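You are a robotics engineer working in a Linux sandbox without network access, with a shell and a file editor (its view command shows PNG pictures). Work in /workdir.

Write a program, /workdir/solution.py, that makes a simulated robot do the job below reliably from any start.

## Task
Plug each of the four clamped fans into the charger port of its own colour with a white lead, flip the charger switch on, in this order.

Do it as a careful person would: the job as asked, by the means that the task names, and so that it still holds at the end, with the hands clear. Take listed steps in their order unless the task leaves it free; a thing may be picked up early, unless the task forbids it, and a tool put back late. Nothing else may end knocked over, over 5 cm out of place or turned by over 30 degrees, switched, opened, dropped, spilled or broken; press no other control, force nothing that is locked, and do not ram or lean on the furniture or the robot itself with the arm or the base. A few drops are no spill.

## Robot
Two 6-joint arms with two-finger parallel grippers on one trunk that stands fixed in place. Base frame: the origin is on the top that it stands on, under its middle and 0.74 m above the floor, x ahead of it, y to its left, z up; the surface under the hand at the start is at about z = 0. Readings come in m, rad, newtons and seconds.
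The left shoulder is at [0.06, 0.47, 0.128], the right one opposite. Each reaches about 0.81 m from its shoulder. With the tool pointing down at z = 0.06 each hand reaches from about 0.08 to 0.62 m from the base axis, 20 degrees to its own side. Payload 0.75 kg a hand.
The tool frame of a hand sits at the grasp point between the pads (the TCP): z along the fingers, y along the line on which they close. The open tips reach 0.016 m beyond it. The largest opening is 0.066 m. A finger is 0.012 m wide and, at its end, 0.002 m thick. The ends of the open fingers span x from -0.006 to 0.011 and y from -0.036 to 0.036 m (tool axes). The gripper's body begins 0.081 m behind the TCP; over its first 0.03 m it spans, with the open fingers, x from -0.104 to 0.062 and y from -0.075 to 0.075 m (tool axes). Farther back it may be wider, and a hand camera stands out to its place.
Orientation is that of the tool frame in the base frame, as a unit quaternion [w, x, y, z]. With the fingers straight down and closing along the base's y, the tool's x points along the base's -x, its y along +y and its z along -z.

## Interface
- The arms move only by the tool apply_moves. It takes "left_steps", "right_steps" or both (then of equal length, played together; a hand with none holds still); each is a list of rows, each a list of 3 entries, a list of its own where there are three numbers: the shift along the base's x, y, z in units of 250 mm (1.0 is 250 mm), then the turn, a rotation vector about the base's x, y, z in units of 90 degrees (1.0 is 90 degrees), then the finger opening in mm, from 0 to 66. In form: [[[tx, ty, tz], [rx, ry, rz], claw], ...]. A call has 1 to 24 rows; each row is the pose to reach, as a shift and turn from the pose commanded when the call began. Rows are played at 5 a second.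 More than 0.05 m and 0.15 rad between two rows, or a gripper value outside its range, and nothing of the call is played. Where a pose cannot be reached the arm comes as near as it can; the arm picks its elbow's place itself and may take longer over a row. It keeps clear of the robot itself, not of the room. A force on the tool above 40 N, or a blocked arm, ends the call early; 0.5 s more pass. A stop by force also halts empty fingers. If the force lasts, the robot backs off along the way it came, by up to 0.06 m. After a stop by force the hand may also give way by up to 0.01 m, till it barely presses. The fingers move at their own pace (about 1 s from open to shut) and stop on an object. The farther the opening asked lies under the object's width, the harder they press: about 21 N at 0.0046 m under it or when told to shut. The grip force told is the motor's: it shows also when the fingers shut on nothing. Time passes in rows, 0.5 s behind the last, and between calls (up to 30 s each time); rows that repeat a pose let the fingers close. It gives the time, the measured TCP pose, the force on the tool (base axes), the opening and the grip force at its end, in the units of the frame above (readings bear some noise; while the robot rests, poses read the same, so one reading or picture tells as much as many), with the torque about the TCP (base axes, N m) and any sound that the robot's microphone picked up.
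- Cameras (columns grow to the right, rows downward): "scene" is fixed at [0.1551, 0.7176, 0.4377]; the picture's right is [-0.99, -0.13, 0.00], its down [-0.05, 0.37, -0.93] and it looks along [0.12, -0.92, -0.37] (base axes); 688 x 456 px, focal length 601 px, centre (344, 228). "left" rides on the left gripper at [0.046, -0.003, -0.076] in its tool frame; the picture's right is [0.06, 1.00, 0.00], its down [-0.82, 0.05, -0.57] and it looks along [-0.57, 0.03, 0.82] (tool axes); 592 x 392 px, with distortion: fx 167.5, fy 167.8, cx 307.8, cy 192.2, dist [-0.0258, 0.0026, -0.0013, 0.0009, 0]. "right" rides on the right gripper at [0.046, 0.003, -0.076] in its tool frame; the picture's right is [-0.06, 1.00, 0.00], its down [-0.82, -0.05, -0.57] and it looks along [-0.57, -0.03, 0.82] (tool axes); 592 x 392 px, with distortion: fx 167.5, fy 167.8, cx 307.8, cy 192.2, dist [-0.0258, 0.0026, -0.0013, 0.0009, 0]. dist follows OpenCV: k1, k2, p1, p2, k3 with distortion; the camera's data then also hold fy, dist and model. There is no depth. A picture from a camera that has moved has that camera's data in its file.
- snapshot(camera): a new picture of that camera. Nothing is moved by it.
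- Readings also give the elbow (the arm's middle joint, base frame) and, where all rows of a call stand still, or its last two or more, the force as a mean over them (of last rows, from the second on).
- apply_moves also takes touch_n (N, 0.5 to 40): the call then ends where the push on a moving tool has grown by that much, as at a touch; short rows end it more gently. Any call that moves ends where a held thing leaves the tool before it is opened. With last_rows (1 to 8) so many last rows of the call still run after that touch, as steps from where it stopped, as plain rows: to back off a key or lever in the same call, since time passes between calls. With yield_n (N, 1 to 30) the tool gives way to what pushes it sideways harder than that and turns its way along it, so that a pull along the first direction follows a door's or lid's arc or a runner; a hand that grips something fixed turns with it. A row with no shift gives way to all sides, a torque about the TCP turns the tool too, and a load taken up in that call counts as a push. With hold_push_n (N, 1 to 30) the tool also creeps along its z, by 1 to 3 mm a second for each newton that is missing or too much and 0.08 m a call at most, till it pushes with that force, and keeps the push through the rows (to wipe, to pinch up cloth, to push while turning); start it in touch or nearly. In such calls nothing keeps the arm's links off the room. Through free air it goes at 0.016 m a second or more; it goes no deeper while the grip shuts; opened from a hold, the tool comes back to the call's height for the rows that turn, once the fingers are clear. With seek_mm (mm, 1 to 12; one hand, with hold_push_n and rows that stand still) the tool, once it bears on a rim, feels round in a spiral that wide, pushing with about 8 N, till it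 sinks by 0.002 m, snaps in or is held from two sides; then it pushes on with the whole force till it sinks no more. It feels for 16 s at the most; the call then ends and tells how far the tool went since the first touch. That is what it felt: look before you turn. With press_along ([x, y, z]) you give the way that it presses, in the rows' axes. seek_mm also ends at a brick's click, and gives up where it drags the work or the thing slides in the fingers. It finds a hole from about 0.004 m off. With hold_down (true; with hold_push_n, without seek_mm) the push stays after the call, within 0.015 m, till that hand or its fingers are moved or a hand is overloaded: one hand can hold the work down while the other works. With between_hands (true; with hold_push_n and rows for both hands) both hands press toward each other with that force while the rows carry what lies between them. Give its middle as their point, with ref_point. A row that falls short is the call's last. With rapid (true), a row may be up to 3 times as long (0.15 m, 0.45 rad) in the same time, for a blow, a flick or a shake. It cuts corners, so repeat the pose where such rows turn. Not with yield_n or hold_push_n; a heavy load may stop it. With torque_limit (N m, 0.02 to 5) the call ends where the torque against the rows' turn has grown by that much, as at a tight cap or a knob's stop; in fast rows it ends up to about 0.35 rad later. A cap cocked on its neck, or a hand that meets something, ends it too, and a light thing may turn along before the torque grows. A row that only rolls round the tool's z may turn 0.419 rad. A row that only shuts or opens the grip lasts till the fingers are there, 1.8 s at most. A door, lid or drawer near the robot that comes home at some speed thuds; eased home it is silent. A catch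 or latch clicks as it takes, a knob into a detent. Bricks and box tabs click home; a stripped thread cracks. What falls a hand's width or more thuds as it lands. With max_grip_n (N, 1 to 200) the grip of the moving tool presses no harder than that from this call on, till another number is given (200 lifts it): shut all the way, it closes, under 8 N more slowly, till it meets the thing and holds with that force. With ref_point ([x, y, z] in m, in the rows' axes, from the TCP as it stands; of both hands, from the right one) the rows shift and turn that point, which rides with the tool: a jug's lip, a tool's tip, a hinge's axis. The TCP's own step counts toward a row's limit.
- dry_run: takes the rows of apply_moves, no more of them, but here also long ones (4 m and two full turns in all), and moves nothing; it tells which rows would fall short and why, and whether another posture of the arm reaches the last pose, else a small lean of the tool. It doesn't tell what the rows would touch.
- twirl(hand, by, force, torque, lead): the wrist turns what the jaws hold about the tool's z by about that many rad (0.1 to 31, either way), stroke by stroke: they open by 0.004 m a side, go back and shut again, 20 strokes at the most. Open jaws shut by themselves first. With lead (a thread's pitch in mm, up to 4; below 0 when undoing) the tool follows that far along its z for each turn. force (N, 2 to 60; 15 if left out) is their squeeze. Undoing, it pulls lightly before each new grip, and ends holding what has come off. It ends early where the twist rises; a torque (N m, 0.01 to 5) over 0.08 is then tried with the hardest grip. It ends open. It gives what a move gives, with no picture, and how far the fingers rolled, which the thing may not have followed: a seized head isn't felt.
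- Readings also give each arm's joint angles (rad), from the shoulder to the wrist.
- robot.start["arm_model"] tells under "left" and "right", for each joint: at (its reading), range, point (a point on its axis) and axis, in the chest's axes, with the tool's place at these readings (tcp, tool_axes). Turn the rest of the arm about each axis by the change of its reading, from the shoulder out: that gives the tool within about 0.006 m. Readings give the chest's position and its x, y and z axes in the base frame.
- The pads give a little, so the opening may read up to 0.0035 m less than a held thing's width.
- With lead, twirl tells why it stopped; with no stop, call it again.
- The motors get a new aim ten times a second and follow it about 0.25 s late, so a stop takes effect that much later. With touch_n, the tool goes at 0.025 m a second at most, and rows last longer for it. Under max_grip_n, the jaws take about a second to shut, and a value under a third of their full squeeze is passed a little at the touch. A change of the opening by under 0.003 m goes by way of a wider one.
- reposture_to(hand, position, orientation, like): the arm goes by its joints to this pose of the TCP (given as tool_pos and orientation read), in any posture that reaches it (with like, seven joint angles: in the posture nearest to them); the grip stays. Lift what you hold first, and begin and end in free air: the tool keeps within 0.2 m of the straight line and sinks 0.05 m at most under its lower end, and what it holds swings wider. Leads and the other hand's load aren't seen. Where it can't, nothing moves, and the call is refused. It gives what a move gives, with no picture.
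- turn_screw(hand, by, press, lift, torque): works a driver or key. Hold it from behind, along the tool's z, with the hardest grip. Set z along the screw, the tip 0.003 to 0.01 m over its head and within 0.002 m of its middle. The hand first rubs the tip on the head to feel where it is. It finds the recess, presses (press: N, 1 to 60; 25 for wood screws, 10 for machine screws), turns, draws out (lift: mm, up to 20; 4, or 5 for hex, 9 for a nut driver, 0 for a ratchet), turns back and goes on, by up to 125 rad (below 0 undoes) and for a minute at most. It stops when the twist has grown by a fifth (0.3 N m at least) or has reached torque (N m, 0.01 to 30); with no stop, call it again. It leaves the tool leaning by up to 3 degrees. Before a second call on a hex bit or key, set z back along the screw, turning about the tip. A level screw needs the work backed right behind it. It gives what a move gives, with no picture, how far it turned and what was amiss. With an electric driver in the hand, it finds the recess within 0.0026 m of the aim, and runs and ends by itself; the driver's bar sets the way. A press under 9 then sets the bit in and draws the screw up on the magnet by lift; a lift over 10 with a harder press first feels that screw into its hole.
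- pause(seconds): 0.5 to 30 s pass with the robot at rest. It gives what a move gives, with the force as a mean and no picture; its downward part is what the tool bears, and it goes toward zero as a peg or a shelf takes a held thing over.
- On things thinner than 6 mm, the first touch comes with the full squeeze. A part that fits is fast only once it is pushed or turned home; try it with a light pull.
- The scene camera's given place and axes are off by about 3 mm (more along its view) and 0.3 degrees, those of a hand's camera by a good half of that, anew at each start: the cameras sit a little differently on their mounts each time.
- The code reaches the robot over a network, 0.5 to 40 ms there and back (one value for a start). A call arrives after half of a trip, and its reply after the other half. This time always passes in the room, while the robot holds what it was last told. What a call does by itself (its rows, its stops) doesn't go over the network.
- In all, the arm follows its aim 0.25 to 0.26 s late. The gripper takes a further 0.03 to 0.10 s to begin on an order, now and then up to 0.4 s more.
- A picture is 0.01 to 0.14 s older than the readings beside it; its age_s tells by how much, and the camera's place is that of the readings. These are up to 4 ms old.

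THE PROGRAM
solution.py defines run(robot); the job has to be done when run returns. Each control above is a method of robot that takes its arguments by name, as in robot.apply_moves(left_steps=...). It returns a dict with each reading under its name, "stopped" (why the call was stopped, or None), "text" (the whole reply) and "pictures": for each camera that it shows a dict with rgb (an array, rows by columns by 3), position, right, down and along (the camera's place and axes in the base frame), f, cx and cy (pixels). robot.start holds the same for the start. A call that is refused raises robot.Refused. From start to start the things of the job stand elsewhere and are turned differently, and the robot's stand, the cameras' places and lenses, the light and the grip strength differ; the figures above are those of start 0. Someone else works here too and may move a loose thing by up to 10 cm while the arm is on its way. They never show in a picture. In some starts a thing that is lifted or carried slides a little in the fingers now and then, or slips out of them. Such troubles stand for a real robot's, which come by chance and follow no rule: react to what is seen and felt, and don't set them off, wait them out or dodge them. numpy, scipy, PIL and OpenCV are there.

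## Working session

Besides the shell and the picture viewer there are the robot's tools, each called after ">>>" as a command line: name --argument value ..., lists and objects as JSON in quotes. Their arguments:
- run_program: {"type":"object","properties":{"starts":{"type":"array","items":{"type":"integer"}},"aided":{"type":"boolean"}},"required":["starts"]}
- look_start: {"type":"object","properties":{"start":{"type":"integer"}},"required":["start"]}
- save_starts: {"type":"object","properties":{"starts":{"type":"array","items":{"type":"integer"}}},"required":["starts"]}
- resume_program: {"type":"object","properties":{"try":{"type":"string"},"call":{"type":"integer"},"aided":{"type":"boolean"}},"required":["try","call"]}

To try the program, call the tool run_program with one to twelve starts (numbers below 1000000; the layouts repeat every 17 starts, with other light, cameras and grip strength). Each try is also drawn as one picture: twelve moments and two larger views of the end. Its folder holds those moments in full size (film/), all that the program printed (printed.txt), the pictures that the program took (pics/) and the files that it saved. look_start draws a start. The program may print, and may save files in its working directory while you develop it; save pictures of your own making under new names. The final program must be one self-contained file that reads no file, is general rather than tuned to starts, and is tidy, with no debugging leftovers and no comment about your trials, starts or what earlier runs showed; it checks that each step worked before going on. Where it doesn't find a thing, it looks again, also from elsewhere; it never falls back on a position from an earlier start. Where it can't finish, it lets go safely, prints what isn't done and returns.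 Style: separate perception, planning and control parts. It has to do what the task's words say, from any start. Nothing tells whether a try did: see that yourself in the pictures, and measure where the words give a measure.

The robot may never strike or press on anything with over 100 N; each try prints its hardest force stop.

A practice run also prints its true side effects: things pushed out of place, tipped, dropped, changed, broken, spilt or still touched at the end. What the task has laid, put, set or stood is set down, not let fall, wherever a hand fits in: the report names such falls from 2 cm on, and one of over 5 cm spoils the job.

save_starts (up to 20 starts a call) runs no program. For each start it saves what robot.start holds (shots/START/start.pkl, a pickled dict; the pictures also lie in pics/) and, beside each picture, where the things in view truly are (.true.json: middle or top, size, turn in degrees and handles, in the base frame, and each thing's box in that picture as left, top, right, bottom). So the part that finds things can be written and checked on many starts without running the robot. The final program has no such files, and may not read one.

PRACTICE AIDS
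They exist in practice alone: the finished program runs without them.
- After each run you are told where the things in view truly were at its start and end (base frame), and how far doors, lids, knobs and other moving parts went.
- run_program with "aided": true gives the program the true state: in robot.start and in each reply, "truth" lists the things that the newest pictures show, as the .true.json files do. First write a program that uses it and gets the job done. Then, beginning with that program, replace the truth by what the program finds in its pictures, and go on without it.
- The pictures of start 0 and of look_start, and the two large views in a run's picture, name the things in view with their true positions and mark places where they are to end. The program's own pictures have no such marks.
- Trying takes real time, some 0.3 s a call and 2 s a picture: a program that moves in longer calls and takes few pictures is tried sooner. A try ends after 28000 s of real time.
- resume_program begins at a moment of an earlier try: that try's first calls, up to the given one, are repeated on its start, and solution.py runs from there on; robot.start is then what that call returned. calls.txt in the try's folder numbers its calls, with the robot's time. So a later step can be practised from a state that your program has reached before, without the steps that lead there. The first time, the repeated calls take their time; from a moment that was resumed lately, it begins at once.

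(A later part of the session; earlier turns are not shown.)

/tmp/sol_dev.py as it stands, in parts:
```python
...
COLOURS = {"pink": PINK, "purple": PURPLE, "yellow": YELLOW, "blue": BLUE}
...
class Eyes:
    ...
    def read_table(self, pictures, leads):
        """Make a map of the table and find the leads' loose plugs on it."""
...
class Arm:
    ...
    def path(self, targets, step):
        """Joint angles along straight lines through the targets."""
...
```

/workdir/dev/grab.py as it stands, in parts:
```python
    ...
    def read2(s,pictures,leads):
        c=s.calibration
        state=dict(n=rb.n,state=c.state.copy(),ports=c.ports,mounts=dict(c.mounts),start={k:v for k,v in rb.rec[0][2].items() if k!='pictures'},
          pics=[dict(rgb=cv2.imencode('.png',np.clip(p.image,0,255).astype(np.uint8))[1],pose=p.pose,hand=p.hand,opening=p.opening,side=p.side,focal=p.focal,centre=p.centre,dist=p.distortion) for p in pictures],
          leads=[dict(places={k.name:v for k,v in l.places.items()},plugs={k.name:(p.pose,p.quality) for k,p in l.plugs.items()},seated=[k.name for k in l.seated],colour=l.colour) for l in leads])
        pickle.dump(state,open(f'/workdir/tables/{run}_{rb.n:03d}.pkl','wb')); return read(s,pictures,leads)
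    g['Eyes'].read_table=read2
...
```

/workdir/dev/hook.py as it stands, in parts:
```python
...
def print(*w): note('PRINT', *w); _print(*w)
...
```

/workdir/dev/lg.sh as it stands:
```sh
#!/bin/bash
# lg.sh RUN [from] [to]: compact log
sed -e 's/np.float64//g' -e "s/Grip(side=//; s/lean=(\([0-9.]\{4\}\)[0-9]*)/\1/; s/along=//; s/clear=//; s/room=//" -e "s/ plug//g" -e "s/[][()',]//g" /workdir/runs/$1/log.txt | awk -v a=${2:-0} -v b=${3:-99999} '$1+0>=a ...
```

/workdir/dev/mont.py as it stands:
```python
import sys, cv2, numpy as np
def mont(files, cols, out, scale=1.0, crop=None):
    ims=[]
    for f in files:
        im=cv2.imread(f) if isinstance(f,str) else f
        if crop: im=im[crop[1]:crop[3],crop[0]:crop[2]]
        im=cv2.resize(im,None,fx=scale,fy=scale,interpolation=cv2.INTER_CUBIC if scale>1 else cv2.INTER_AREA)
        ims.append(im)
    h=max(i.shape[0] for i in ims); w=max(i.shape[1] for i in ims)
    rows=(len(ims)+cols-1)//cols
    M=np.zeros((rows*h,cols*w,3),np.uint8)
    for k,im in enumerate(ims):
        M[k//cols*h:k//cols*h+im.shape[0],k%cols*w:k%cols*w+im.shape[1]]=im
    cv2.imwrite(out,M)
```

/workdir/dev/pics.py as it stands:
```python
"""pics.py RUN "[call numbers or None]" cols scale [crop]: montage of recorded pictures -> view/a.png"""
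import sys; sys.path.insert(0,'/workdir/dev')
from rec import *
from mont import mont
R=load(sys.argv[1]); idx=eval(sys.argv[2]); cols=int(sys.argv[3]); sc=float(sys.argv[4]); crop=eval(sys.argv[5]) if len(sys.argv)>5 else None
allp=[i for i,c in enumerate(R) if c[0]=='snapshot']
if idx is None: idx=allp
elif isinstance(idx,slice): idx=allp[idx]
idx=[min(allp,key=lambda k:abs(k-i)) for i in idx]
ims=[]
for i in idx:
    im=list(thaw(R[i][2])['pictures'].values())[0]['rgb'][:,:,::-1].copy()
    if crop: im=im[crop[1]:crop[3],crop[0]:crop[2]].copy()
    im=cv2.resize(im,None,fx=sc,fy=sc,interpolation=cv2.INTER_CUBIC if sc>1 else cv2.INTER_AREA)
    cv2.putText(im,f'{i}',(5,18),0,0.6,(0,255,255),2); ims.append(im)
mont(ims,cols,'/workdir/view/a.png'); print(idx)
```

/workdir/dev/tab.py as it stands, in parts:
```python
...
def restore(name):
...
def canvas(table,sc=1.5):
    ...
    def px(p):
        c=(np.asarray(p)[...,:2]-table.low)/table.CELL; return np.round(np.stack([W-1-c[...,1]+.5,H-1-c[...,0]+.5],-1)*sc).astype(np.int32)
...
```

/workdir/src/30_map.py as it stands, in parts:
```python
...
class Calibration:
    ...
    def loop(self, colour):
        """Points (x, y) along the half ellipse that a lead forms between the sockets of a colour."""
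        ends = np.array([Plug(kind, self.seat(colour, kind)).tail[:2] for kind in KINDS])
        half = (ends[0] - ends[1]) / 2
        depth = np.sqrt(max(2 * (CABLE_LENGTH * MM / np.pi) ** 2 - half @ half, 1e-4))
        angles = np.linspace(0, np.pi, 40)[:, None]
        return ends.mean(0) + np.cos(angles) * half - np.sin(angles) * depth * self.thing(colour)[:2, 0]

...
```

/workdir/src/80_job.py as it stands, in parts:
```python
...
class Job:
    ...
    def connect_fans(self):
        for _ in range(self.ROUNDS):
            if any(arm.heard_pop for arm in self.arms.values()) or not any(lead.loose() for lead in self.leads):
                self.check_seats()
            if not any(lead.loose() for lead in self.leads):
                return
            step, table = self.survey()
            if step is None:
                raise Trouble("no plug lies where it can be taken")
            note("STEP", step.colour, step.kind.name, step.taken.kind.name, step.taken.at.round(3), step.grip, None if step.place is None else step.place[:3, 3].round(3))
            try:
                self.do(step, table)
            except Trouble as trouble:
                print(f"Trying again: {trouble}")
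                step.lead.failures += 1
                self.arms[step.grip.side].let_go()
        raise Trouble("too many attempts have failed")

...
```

View /workdir/view/a.png

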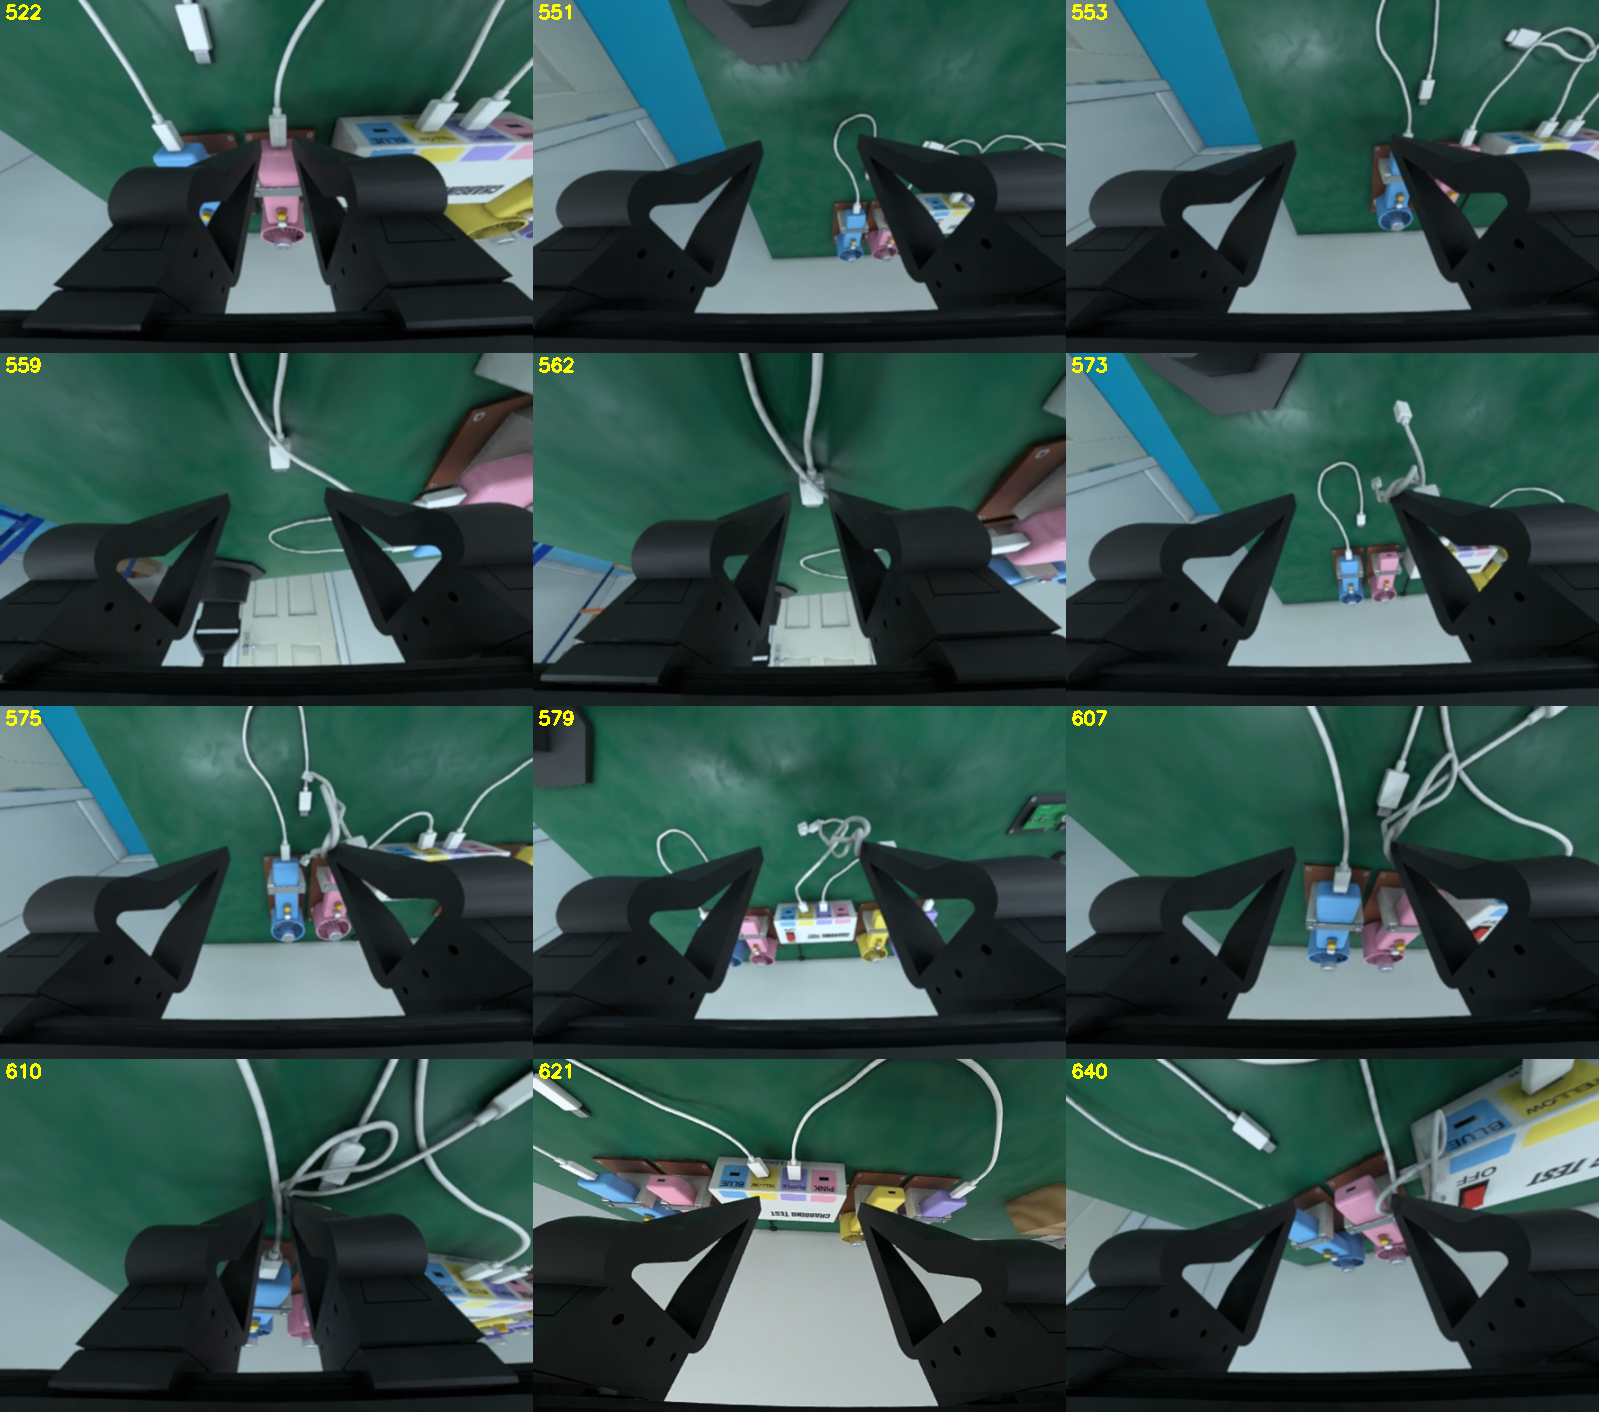

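```bash
cd /workdir; for r in runs/013* runs/015* runs/016*; do b=$(basename $r); [ $b = 016_start32 ] && continue; echo "$b steps $(grep -c STEP $r/log.txt) $(grep PRINT $r/log.txt | grep -v 'All four' | sed 's/PRINT //; s/Trying again: //; s/ plug//g' | tr '\n' ';' | cut -c1-420)"; done; echo; echo "close fit shares (lying plug) and grip costs:"; python - <<'E'
import glob,re,numpy as np
f=[];g=[]
for r in glob.glob('/workdir/runs/01[56]*/log.txt'):
    if '016_start32' in r: continue
    cable=False
    for l in open(r):
        w=l.replace('np.float64','').replace('(','').replace(')','').split()
        if len(w)>2 and w[1]=='STEP': cable=' cable ' in l
        if len(w)>2 and not cable:
            if w[1]=='fit': f.append(float(w[2]))
            if w[1]=='grip': g.append(float(w[2]))
print(len(f),np.sort(f)[:25]); print(len(g),np.sort(g)[::-1][:25])
E
```

```text
013_start13 steps 8 385 calls 385 real s 556 cpu 78;
013_start2 steps 11 408 The wide is not in the pink socket.;417 The narrow is not in the pink socket.;521 calls 521 real s 872 cpu 120;
013_start3 steps 9 281 the fingers shut to 20.6 mm, which is not the wide;430 calls 430 real s 639 cpu 95;
013_start4 steps 8 343 The wide is not in the pink socket.;363 Stopped: no lies where it can be taken;364 Not done: the pink fan is not connected; the charger is not switched on.;364 calls 364 real s 619 cpu 107;
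013_start5 steps 4 203 the left arm can't reach [ 0.43 -0.07  0.08];203 Stopped: the left arm can't reach [ 0.43 -0.07  0.08];205 Not done: the purple fan is not connected; the yellow fan is not connected; the blue fan is not connected; the charger is not switched on.;205 calls 205 real s 332 cpu 50;
013_start7 steps 8 401 calls 401 real s 618 cpu 80;
015_start10 steps 8 402 calls 402 real s 663 cpu 98;
015_start11 steps 4 338 Traceback (most recent call last):;338 calls 338 real s 556 cpu 87;
015_start14 steps 10 491 calls 491 real s 836 cpu 154;
015_start15 steps 9 367 the wide doesn't show between the fingers as it should;429 calls 429 real s 667 cpu 75;
015_start16 steps 10 466 calls 466 real s 791 cpu 138;
015_start19 steps 14 332 the left arm can't reach [ 0.35 -0.05  0.07];354 The narrow is not in the pink socket.;719 calls 719 real s 1275 cpu 284;
015_start22 steps 9 426 calls 426 real s 720 cpu 112;
015_start25 steps 8 419 calls 419 real s 669 cpu 84;
015_start6 steps 18 236 The narrow is not in the pink socket.;299 The wide is not in the pink socket.;651 the right arm was stopped: stopped in row 15 (right hand): the force on the tool passed its limit at 40 N (the readings are from after the stop); the commanded pose is now the measured one;668 the right arm was stopped: stopped in row 15 (right hand): the force on the tool passed its limit at 40 N (the readings are from after the st
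015_start9 steps 8 385 calls 385 real s 645 cpu 83;
016_start18 steps 10 191 the narrow is no longer where it was seen;485 calls 485 real s 1053 cpu 205;
016_start21 steps 10 497 calls 497 real s 962 cpu 131;
016_start23 steps 11 488 calls 488 real s 970 cpu 139;
016_start24 steps 10 470 calls 470 real s 947 cpu 152;
016_start26 steps 11 410 the fingers don't come down to the table;511 calls 511 real s 1056 cpu 193;
016_start28 steps 11 452 calls 452 real s 934 cpu 165;
016_start30 steps 9 392 calls 392 real s 768 cpu 108;
016_start36 steps 13 533 calls 533 real s 1113 cpu 204;
016_start39 steps 11 487 calls 487 real s 999 cpu 163;

close fit shares (lying plug) and grip costs:
364 [0.38 0.43 0.46 0.49 0.5  0.56 0.57 0.58 0.58 0.58 0.59 0.6  0.61 0.62
 0.63 0.64 0.64 0.64 0.66 0.66 0.68 0.68 0.68 0.69 0.69]
182 [12.42 12.42  6.61  4.34  2.24  1.02  0.95  0.93  0.82  0.82  0.8   0.7
  0.7   0.7   0.64  0.62  0.62  0.6   0.57  0.57  0.56  0.47  0.45  0.43
  0.42]
```

```bash
cd /workdir; python dev/pics.py 016_start32 "[23,48,289,354,440,491,524,526,528,530,535,541]" 3 0.9
```

```text
[23, 48, 289, 354, 440, 491, 525, 525, 527, 529, 535, 540]
```

View /workdir/view/a.png

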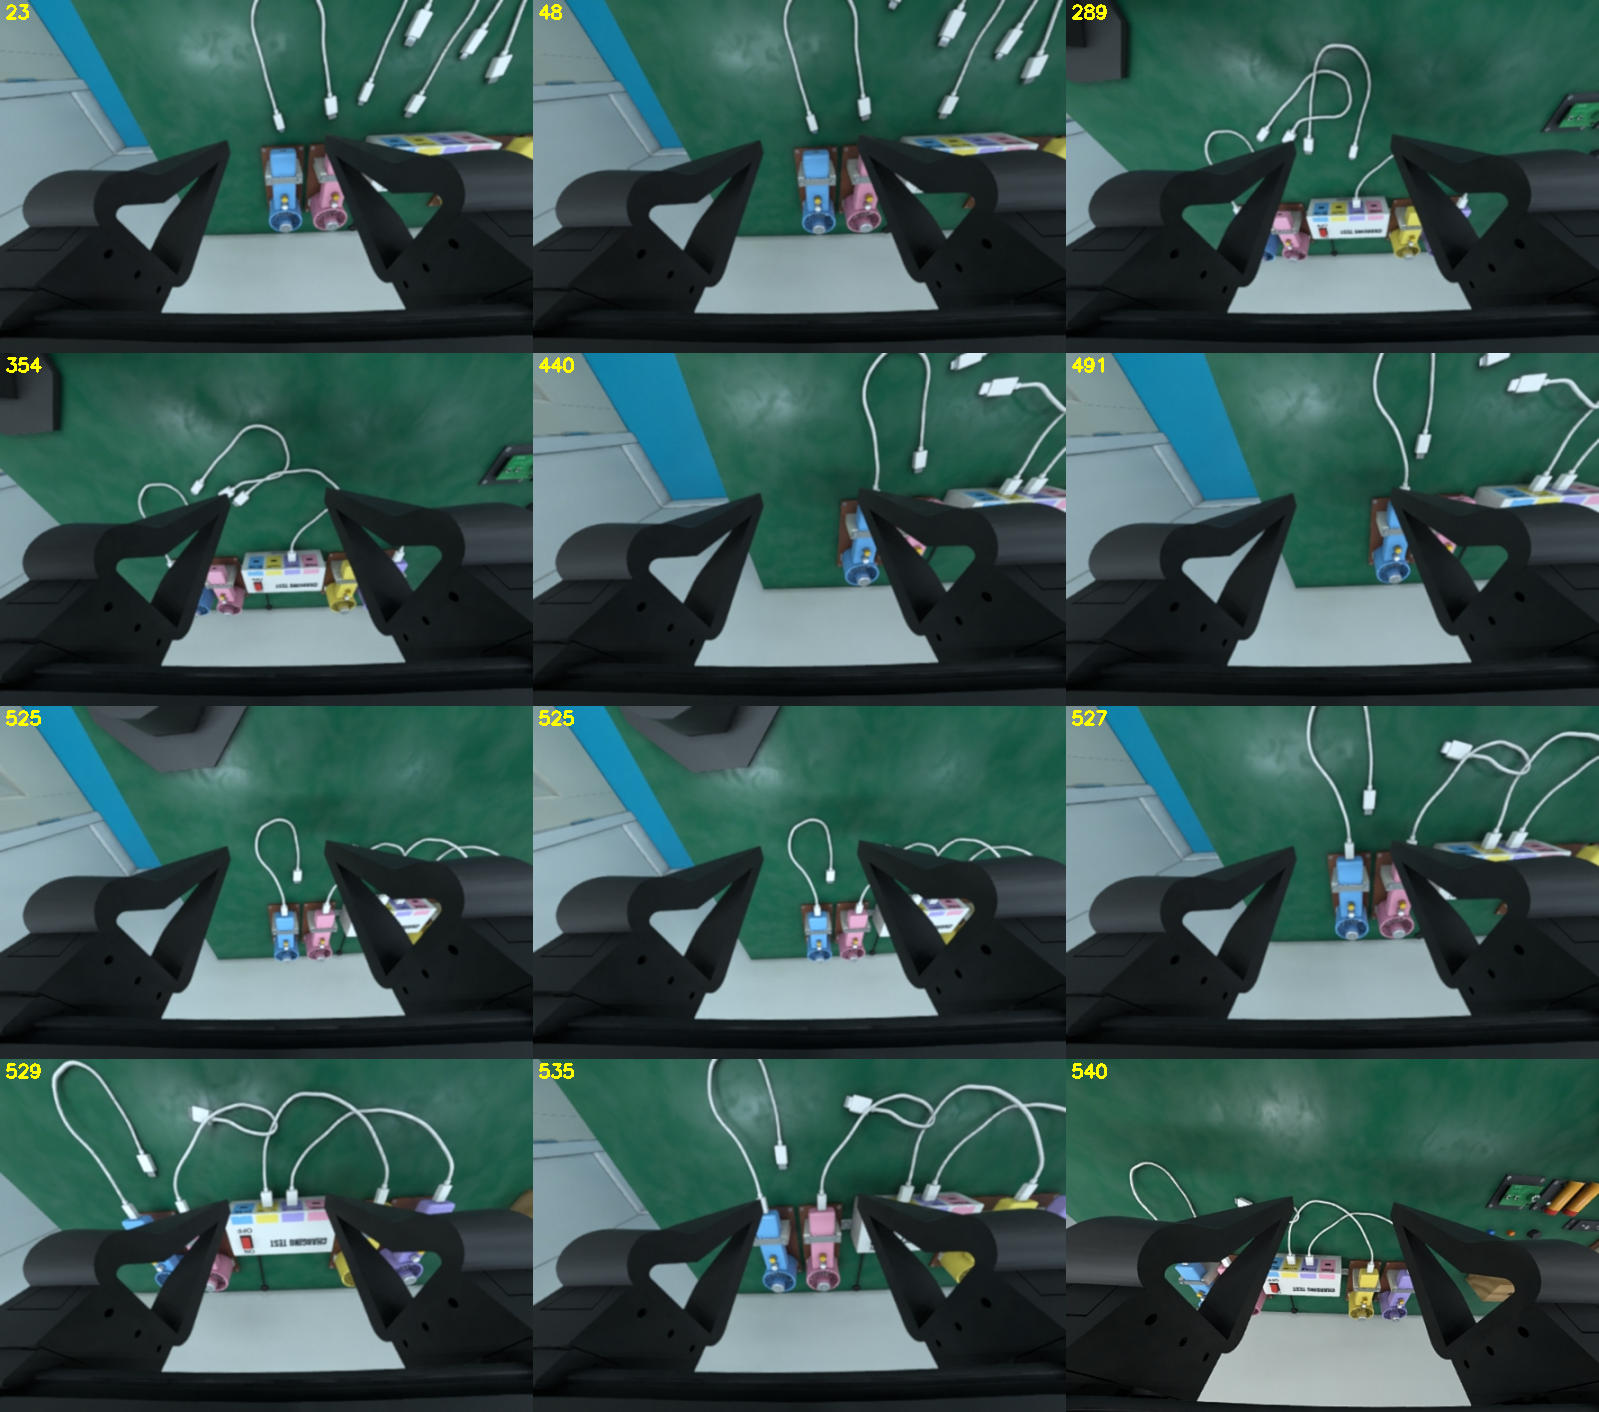

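```bash
cd /workdir; python dev/pics.py 016_start32 "[573,579,599,607,610,616,636,640,645,660,682,690]" 4 2.2 "(290,70,470,230)"; grep -l "grip 12\.\|grip 6\.\|grip 4\.3" runs/01[56]*/log.txt; grep -h "grip 12\.\|grip 6\.6\|grip 4\.3" -A6 runs/016_start{18,21,23,24,26,28,30,36,39}/log.txt | cut -c1-110
```

```text
[573, 579, 599, 607, 610, 616, 636, 640, 645, 660, 683, 687]
runs/016_start18/log.txt
runs/016_start26/log.txt
runs/016_start32/log.txt
188  grip 12.42 Grip(side='left', lean=np.float64(0.4886921905584123), along=-3, clear=1.3, room=4.5)
191  fit 0.38 [ 1.5  0.2  0.1 18.1  0.2 18.2]
191 PRINT Trying again: the narrow plug is no longer where it was seen
202  joins [[8362, 2524, 626], [1786, 1], [1, 1583], [40, 3249]]
202 survey [(None, [], {'n': ([0.336, -0.388], 13, 0.88), 'w': ([0.316, -0.3], 13, 0.86)}), ('yellow', ['wide 
202  option yellow narrow plug 12.4 ('narrow plug', False)
202  order ['yellow', 'pink', 'blue'] -0.7
--
217  grip 12.42 Grip(side='left', lean=np.float64(0.4886921905584123), along=-3, clear=1.3, room=4.5)
220  fit 0.43 [  0.1   0.2   0.1   3.9 -11.2   3.2]
226  down [-0.7  1.3 -1.6] [ 5.7 -9.4 11.5]
227  shut 0.012 [ 2.2 -5.9 10.5]
228  held 0.76 [ -0.8   0.3 147.8] 137
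229  carried 0.0119 [-2.7  6.3  1.3] None
231  held 0.91 [-1.   0.3  5.5] 351
--
349  grip 4.34 Grip(side='right', lean=np.float64(0.20943951023931956), along=-7, clear=1.3, room=4.5)
352  fit 0.68 [-0.1 -0.2  0.2  5.1 -1.8 -4.8]
355  down [-0.5  0.6  0.1] [0.4 1.6 7.2]
356  shut 0.016 [-0.5  2.2  9.6]
357  held 0.76 [  0.3   0.3 -54.4] 85
358  carried 0.016 [1.5 3.  3.8] None
360  held 0.84 [-0.2  0.2  4.2] 178
--
401  grip 6.61 Grip(side='right', lean=np.float64(0.20943951023931956), along=1, clear=4.4, room=3.0)
404  fit 0.7 [ -0.4  -0.1   0.   12.3   1.4 -11.5]
410  down [-2.8 -1.4 -4. ] [-7.3 -3.5 32.6]
410 PRINT Trying again: the fingers don't come down to the table
420  joins [[1]]
420 survey [(None, [], {'n': ([0.355, -0.264], -31, 0.87), 'w': ([0.33, -0.273], -85, 0.77)}), ('purple', ['na
420  option blue narrow plug 12.0 ('narrow plug', False)
```

View /workdir/view/a.png

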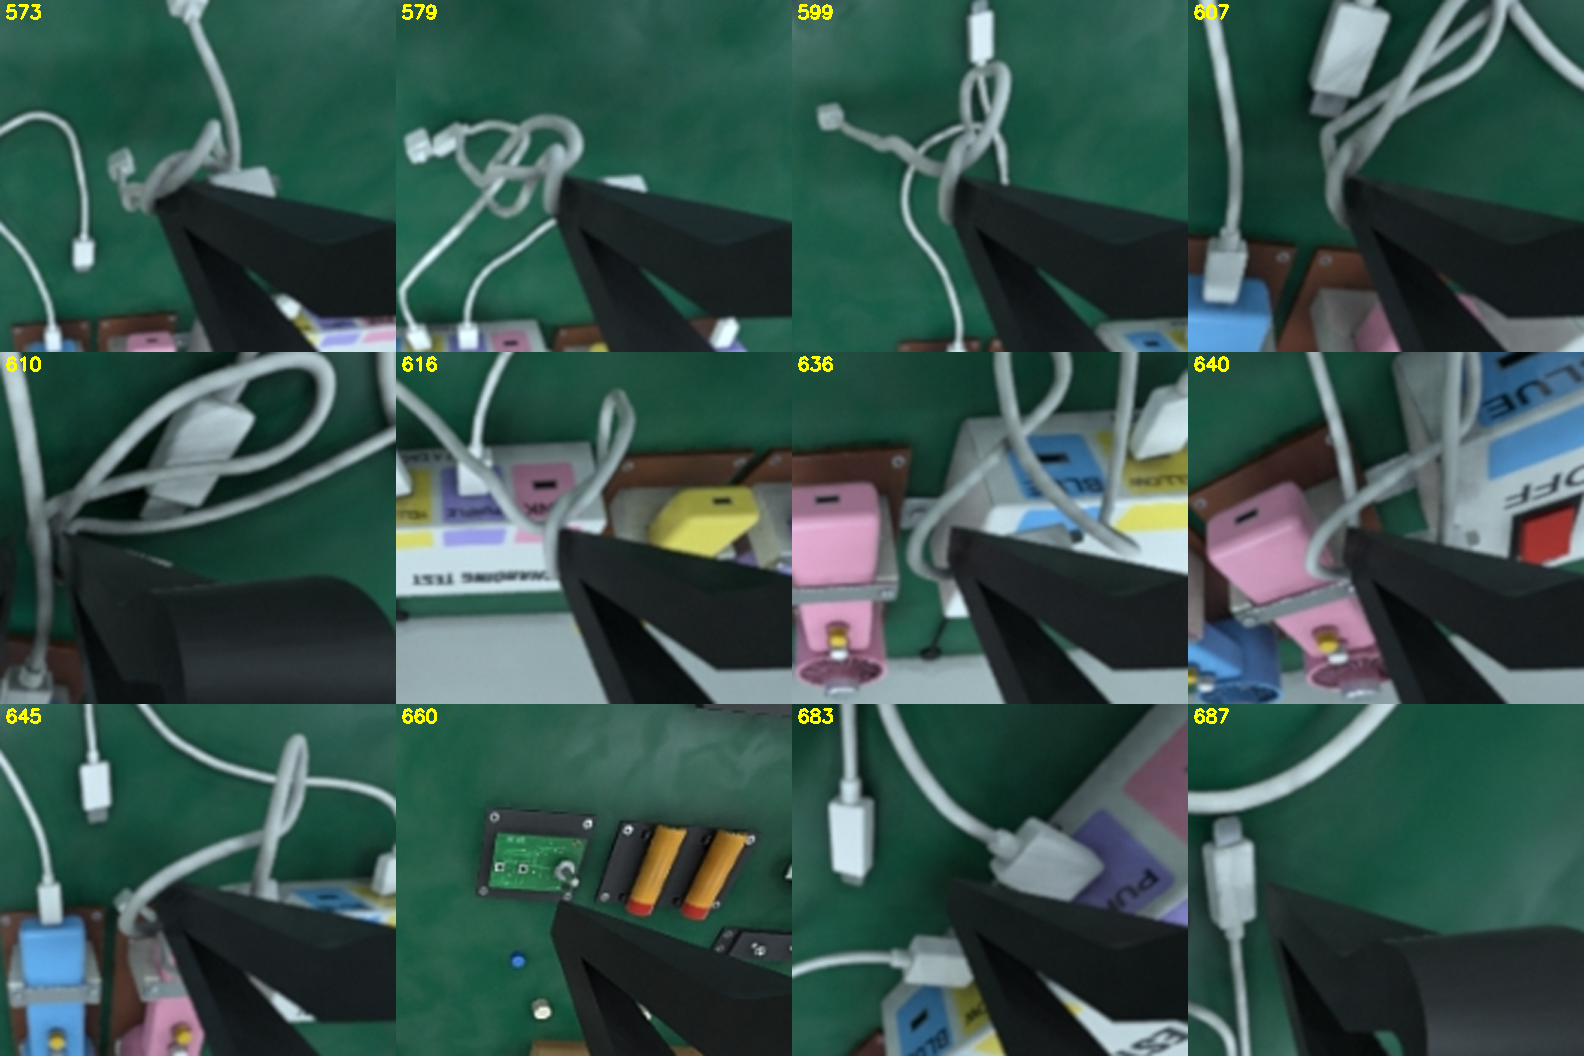

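```bash
cd /workdir; W=250 dev/lg.sh 016_start18 0 230 | grep "STEP\|survey\|option\|clear"; W=250 dev/lg.sh 016_start26 300 470 | grep "STEP\|survey\|option\|clear\|down\|shut"; python dev/pics.py 016_start18 "[180,182,188,191,220,240]" 6 0.75 "(130,0,480,260)"; cp view/a.png /tmp/1.png; python dev/pics.py 016_start26 "[345,392,394,401,404,418]" 6 0.75 "(130,0,480,260)"; python - <<'E'
import cv2,numpy as np
a=cv2.imread('/tmp/1.png'); b=cv2.imread('/workdir/view/a.png'); im=np.vstack([a,b]); h,w=a.shape[:2]
t=[x[:,k*w//6:(k+1)*w//6] for x in (a,b) for k in range(6)]
t=[cv2.resize(x,(400,297),interpolation=cv2.INTER_CUBIC) for x in t]
cv2.imwrite('/workdir/view/a.png',np.vstack([np.hstack(t[k:k+4]) for k in (0,4,8)]))
E
```

```text
27 survey None {n: 0.336 -0.388 13 0.9 w: 0.316 -0.3 13 0.86} None {n: 0.364 -0.029 -8 0.89 w: 0.353 -0.118 -10 0.92} None {n: 0.35 0.038 -31 0.81 w: 0.304 -0.039 -32 0.82} None {n: 0.346 -0.254 -32 0.8 w: 0.392 -0.178 -31 0.9}
27 option purple narrow 0.0 narrow False
27 clear yellow narrow 0.7 narrow
27 STEP yellow narrow narrow 0.364 -0.029 0.004 right 0.20 -3 1.3 4.5 0.261 -0.069 0.004
57 survey None {n: 0.336 -0.388 13 0.89 w: 0.316 -0.3 13 0.86} None {n: 0.28 -0.076 -20 0.93 w: 0.353 -0.118 -10 0.91} None {n: 0.35 0.038 -31 0.84 w: 0.301 -0.04 -23 0.92} None {n: 0.346 -0.254 -31 0.8 w: 0.392 -0.177 -30 0.91}
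57 option purple narrow 0.0 narrow False
57 STEP purple narrow narrow 0.35 0.038 0.004 left 0.20 -3 1.3 4.5 None
99 survey None {n: 0.336 -0.388 13 0.89 w: 0.316 -0.3 13 0.86} None {n: 0.283 -0.074 -33 0.92 w: 0.352 -0.118 -12 0.9} purple narrow {w: 0.301 -0.041 -24 0.93} None {n: 0.346 -0.254 -32 0.79 w: 0.392 -0.178 -30 0.92}
99 option purple wide 0.0 wide False
99 STEP purple wide wide 0.301 -0.041 0.005 right 0.20 -3 1.3 4.5 None
136 survey None {n: 0.336 -0.388 13 0.9 w: 0.316 -0.3 13 0.85} None {n: 0.309 -0.095 -46 0.71 w: 0.352 -0.119 -9 0.88} purple narrow wide {} None {n: 0.346 -0.254 -32 0.79 w: 0.392 -0.178 -30 0.92}
136 option yellow narrow 5.1 cable True
136 option yellow wide 0.5 wide False
136 STEP yellow wide wide 0.352 -0.119 0.005 right 0.20 -3 1.3 4.5 None
173 survey None {n: 0.336 -0.388 13 0.9 w: 0.316 -0.3 13 0.85} yellow wide {n: 0.324 -0.105 -68 0.72} purple narrow wide {} None {n: 0.346 -0.254 -31 0.78 w: 0.392 -0.178 -30 0.91}
173 option yellow narrow 12.4 narrow False
186 survey None {n: 0.336 -0.388 13 0.88 w: 0.316 -0.301 13 0.86} yellow wide {n: 0.324 -0.105 -68 0.71} purple narrow wide {} None {n: 0.346 -0.254 -31 0.9 w: 0.392 -0.178 -30 0.87}
186 option yellow narrow 12.4 narrow False
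186 STEP yellow narrow narrow 0.324 -0.105 0.004 left 0.48 -3 1.3 4.5 None
202 survey None {n: 0.336 -0.388 13 0.88 w: 0.316 -0.3 13 0.86} yellow wide {n: 0.324 -0.105 -69 0.71} purple narrow wide {} None {n: 0.346 -0.254 -32 0.78 w: 0.392 -0.178 -30 0.94}
202 option yellow narrow 12.4 narrow False
215 survey None {n: 0.336 -0.388 13 0.87 w: 0.316 -0.3 13 0.88} yellow wide {n: 0.324 -0.105 -69 0.71} purple narrow wide {} None {n: 0.346 -0.254 -31 0.89 w: 0.392 -0.178 -30 0.9}
215 option yellow narrow 12.4 narrow False
215 STEP yellow narrow narrow 0.324 -0.105 0.004 left 0.48 -3 1.3 4.5 None
306 survey None {n: 0.352 -0.265 -31 0.83 w: 0.328 -0.273 -84 0.75} None {n: 0.328 0.107 -2 0.87 w: 0.235 -0.026 -19 0.93} pink narrow wide {} yellow narrow wide {}
306 option blue narrow 12.0 narrow False
306 option blue wide 9.3 wide False
306 option purple narrow 0.0 narrow False
306 STEP purple narrow narrow 0.328 0.107 0.004 left 0.20 -3 1.3 4.5 None
314 down -0.5 0.3 -1. 0.4 -1.8 3.1
315 shut 0.0119 0.5 -2.6 7.8
347 survey None {n: 0.352 -0.266 -31 0.86 w: 0.328 -0.274 -84 0.76} purple narrow {w: 0.248 -0.024 -82 0.93} pink narrow wide {} yellow narrow wide {}
347 option purple wide 0.0 wide False
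347 STEP purple wide wide 0.248 -0.024 0.005 right 0.20 -3 1.3 4.5 None
355 down -0.5 0.6 0.1 0.4 1.6 7.2
356 shut 0.016 -0.5 2.2 9.6
385 survey None {n: 0.352 -0.266 -30 0.84 w: 0.328 -0.274 -84 0.78} purple narrow wide {} pink narrow wide {} yellow narrow wide {}
385 option blue narrow 4.0 cable True
385 option blue wide 4.3 wide False
398 survey None {n: 0.351 -0.266 -30 0.83 w: 0.328 -0.274 -84 0.78} purple narrow wide {} pink narrow wide {} yellow narrow wide {}
398 option blue narrow 6.8 cable True
398 option blue wide 4.7 wide False
398 STEP blue wide wide 0.328 -0.274 0.005 right 0.20 1 4.4 3.0 None
410 down -2.8 -1.4 -4. -7.3 -3.5 32.6
410 PRINT Trying again: the fingers dont come down to the table
420 survey None {n: 0.355 -0.264 -31 0.87 w: 0.33 -0.273 -85 0.77} purple narrow wide {} pink narrow wide {} yellow narrow wide {}
420 option blue narrow 12.0 narrow False
420 option blue wide 1.0 wide False
420 STEP blue wide wide 0.33 -0.273 0.005 right 0.20 1 1.3 3.0 None
431 down -2.1 -0.7 -2.1 -0.5 -1.5 28.1
432 shut 0.0159 -0.3 -1.5 20.9
460 survey blue wide {n: 0.356 -0.261 -28 0.94} purple narrow wide {} pink narrow wide {} yellow narrow wide {}
460 option blue narrow 0.0 narrow False
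460 STEP blue narrow narrow 0.356 -0.261 0.004 right 0.20 -3 1.3 4.5 None
468 down -0.4 0. 0.2 0.2 1.7 4.1
469 shut 0.012 0.6 2.4 6.9
[179, 181, 188, 191, 220, 234]
[345, 392, 394, 401, 404, 418]
```

View /workdir/view/a.png

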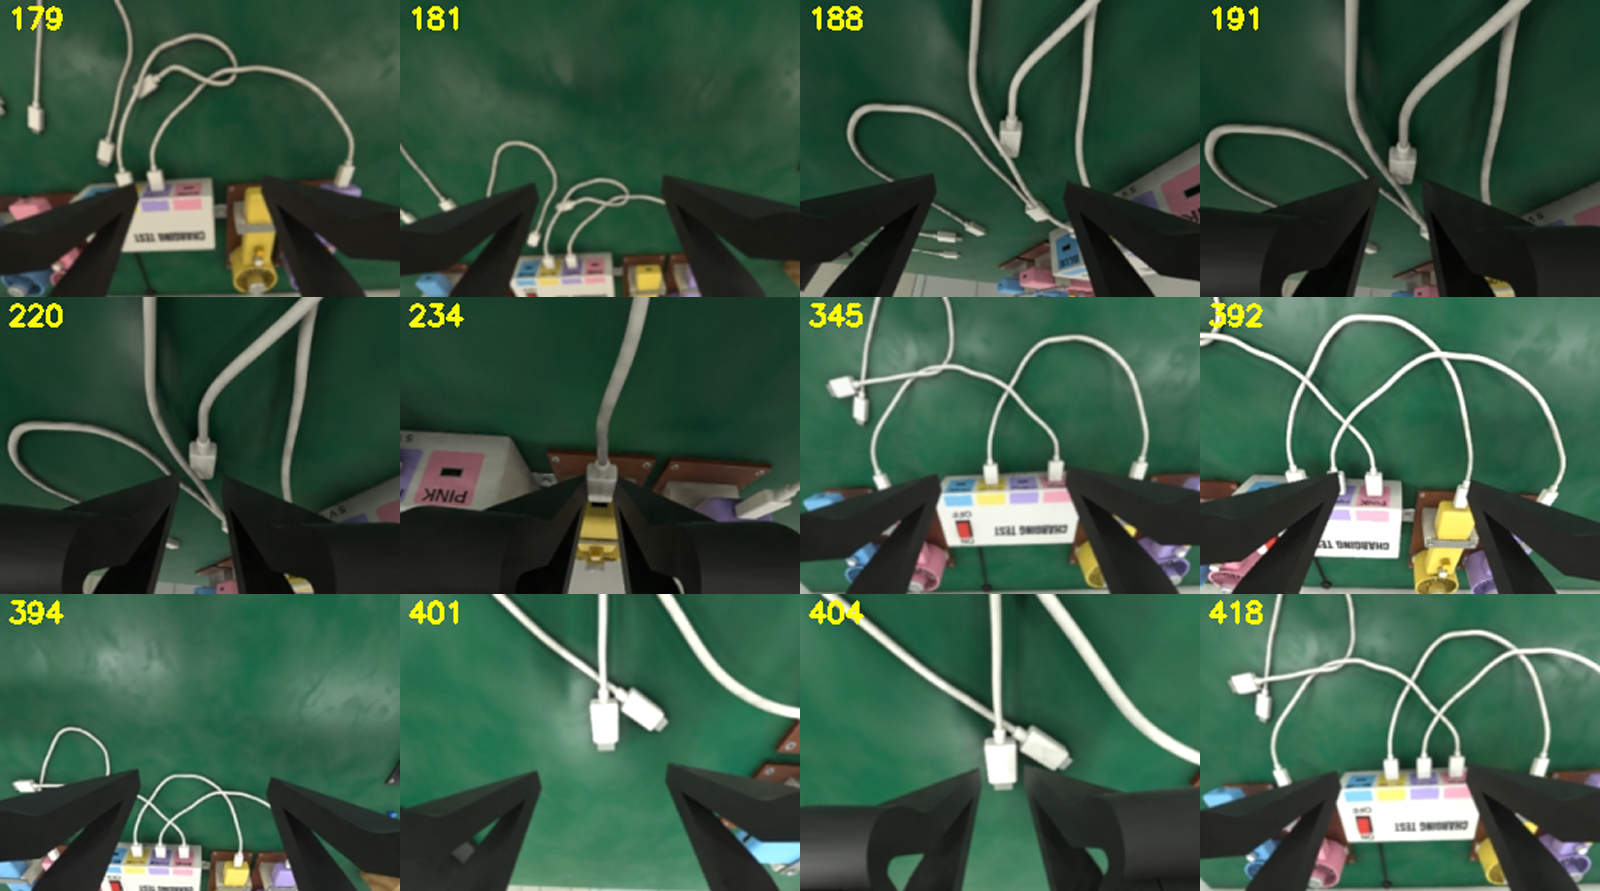

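```bash
cd /workdir; cat dev/layouts.py; cat dev/t_tab.py; ls tables | awk -F_ '{print $1"_"$2}' | uniq -c | tr '\n' ' '; grep -h STEP runs/016*/log.txt | grep -c "cable"; grep -h -A7 "STEP.* cable " runs/01[0356]*/log.txt | grep "shut\|PRINT" | cut -c1-100
```

```text
"""truth of the 17 layouts: LAY[k] = (charger xy, [ {kind: (x,y,heading)}, corners ])"""
import json,glob,numpy as np
def layout(k):
    seen={}
    for f in sorted(glob.glob(f'/workdir/shots/{k}/pics/*.true.json'))[::-1]:
        d=json.load(open(f)); d=d if isinstance(d,list) else d.get('things',d)
        for t in d: seen.setdefault((t['name'],tuple(t.get('centre',()))),t)
    T=list(seen.values())
    X=0.3975 if k in (7,8) else 0.4475; Y={1:-0.13,4:-0.03,7:-0.03,8:-0.03,13:-0.18}.get(k,-0.08)
    return (X,Y),T
"""t_tab.py names...: read the table, plan the next step, draw"""
import sys,time; sys.path.insert(0,'/workdir/dev')
from tab import *
g['note']=print
ims=[]
for name in sys.argv[1:]:
    t=time.time(); eyes,pics,leads,planner=restore(name); table=eyes.read_table(pics,leads); t1=time.time()
    step=planner.next_step(table); im,px,box=canvas(table,float(os.environ.get('S',1.0)))
    for lead,col in zip(leads,((0,0,255),(255,0,255),(0,255,255),(255,128,0))):
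        for p in lead.plugs.values():
            box(p.pose,col,p.kind.half_width+3); cv2.putText(im,f'{p.kind.name[0]}{p.quality:.2f}',tuple(px(p.at)+(10,-14)),0,0.4,col,1)
    if step:
        box(step.taken.pose,(0,255,0),12,6)
        if step.place is not None: box(step.place,(255,255,0),12,6)
    print(name,round(t1-t,1),round(time.time()-t1,1),step and (step.colour,step.kind.name,step.taken.kind.name,tuple(step.grip),step.place is not None))
    cv2.putText(im,name,(5,int(im.shape[0]*.82)),0,0.5,(0,255,255),1); ims.append(im)
mont([i[int(i.shape[0]*.12):int(i.shape[0]*.85)] for i in ims],int(os.environ.get("C",2)),'/workdir/view/a.png')
      8 013_start13      12 013_start2      10 013_start3       9 013_start4       4 013_start5       8 013_start7      11 015_start10      13 015_start11      16 015_start14       8 015_start19      30 015_start6       8 015_start9 17
528  shut 0.0024 [ 0.1 -2.   7.1]
101  shut 0.0022 [-0.6 -0.3  9.6]
559  shut 0.002 [ 1.3  8.1 15.9]
222  shut 0.0021 [ 0.  -0.4 12.5]
290  shut 0.0022 [ 1.1 -2.5  8.9]
357  shut 0.002 [-1.9  0.7  6.1]
610 PRINT Trying again: the cable is no longer where it was seen
894  shut 0.0019 [-4.3 -5.3 19.5]
1090  shut 0.0 [-1.3 -0.4  6.8]
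1090 PRINT Trying again: the fingers shut to 0.0 mm, which is not the cable alone
1144  shut 0.0 [ 0.5 -0.8  0.1]
1144 PRINT Trying again: the fingers shut to 0.0 mm, which is not the cable alone
1190 PRINT Trying again: the cable is no longer where it was seen
1240  shut 0.002 [ 0.5 -1.1  3.8]
1382 PRINT Trying again: the cable is no longer where it was seen
1426 PRINT Trying again: the cable is no longer where it was seen
1476  shut 0.0016 [-1.5  1.2  1.8]
1615 PRINT Trying again: the cable is no longer where it was seen
1667  shut 0.0016 [  5.6 -10.8  -0.2]
344  shut 0.0017 [-3.5  3.4  4.8]
411  shut 0.0015 [-2.1  3.6  1.7]
388  shut 0.002 [ 0.6 -0.3  8.8]
```

```bash
cd /workdir; export OMP_NUM_THREADS=1 OPENBLAS_NUM_THREADS=1
sed -e "s#pickle.dump(state,open(f'/workdir/tables/{run}_{rb.n:03d}.pkl','wb')); return read(s,pictures,leads)#pickle.dump(state,open(f'/workdir/tables/L{int(run.split(\"start\")[1])%17}.pkl','wb')); raise End('ok')#" dev/grab.py > dev/grab1.py
(python dev/grab1.py 010_start0 016_start18 016_start36 013_start3 016_start21 016_start39 016_start23 016_start24 015_start25 & python dev/grab1.py 016_start26 015_start10 016_start28 010_start12 016_start30 015_start14 016_start32 015_start16; wait) | tr '\n' ';'
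cat > dev/t_lay.py <<'E'
import sys,time; sys.path.insert(0,'/workdir/dev')
from tab import *
ims=[]
for name in sys.argv[1:]:
    eyes,pics,leads,planner=restore(name); table=eyes.read_table(pics,leads); im,px,box=canvas(table,0.62)
    for c,col in zip(COLOURS,((180,105,255),(255,0,160),(0,255,255),(255,160,0))): cv2.polylines(im,[px(eyes.calibration.loop(c))],False,col,1,cv2.LINE_AA)
    cv2.putText(im,name,(5,20),0,0.6,(0,255,255),2); ims.append(im[:,45:-15])
mont(ims,4,'/workdir/view/a.png')
E
python dev/t_lay.py L{0..16}
```

```text
016_start26 ok;015_start10 ok;016_start28 ok;010_start12 ok;016_start30 ok;015_start14 ok;016_start32 ok;015_start16 ok;010_start0 ok;016_start18 ok;016_start36 ok;013_start3 ok;016_start21 ok;016_start39 ok;016_start23 ok;016_start24 ok;015_start25 ok;
```

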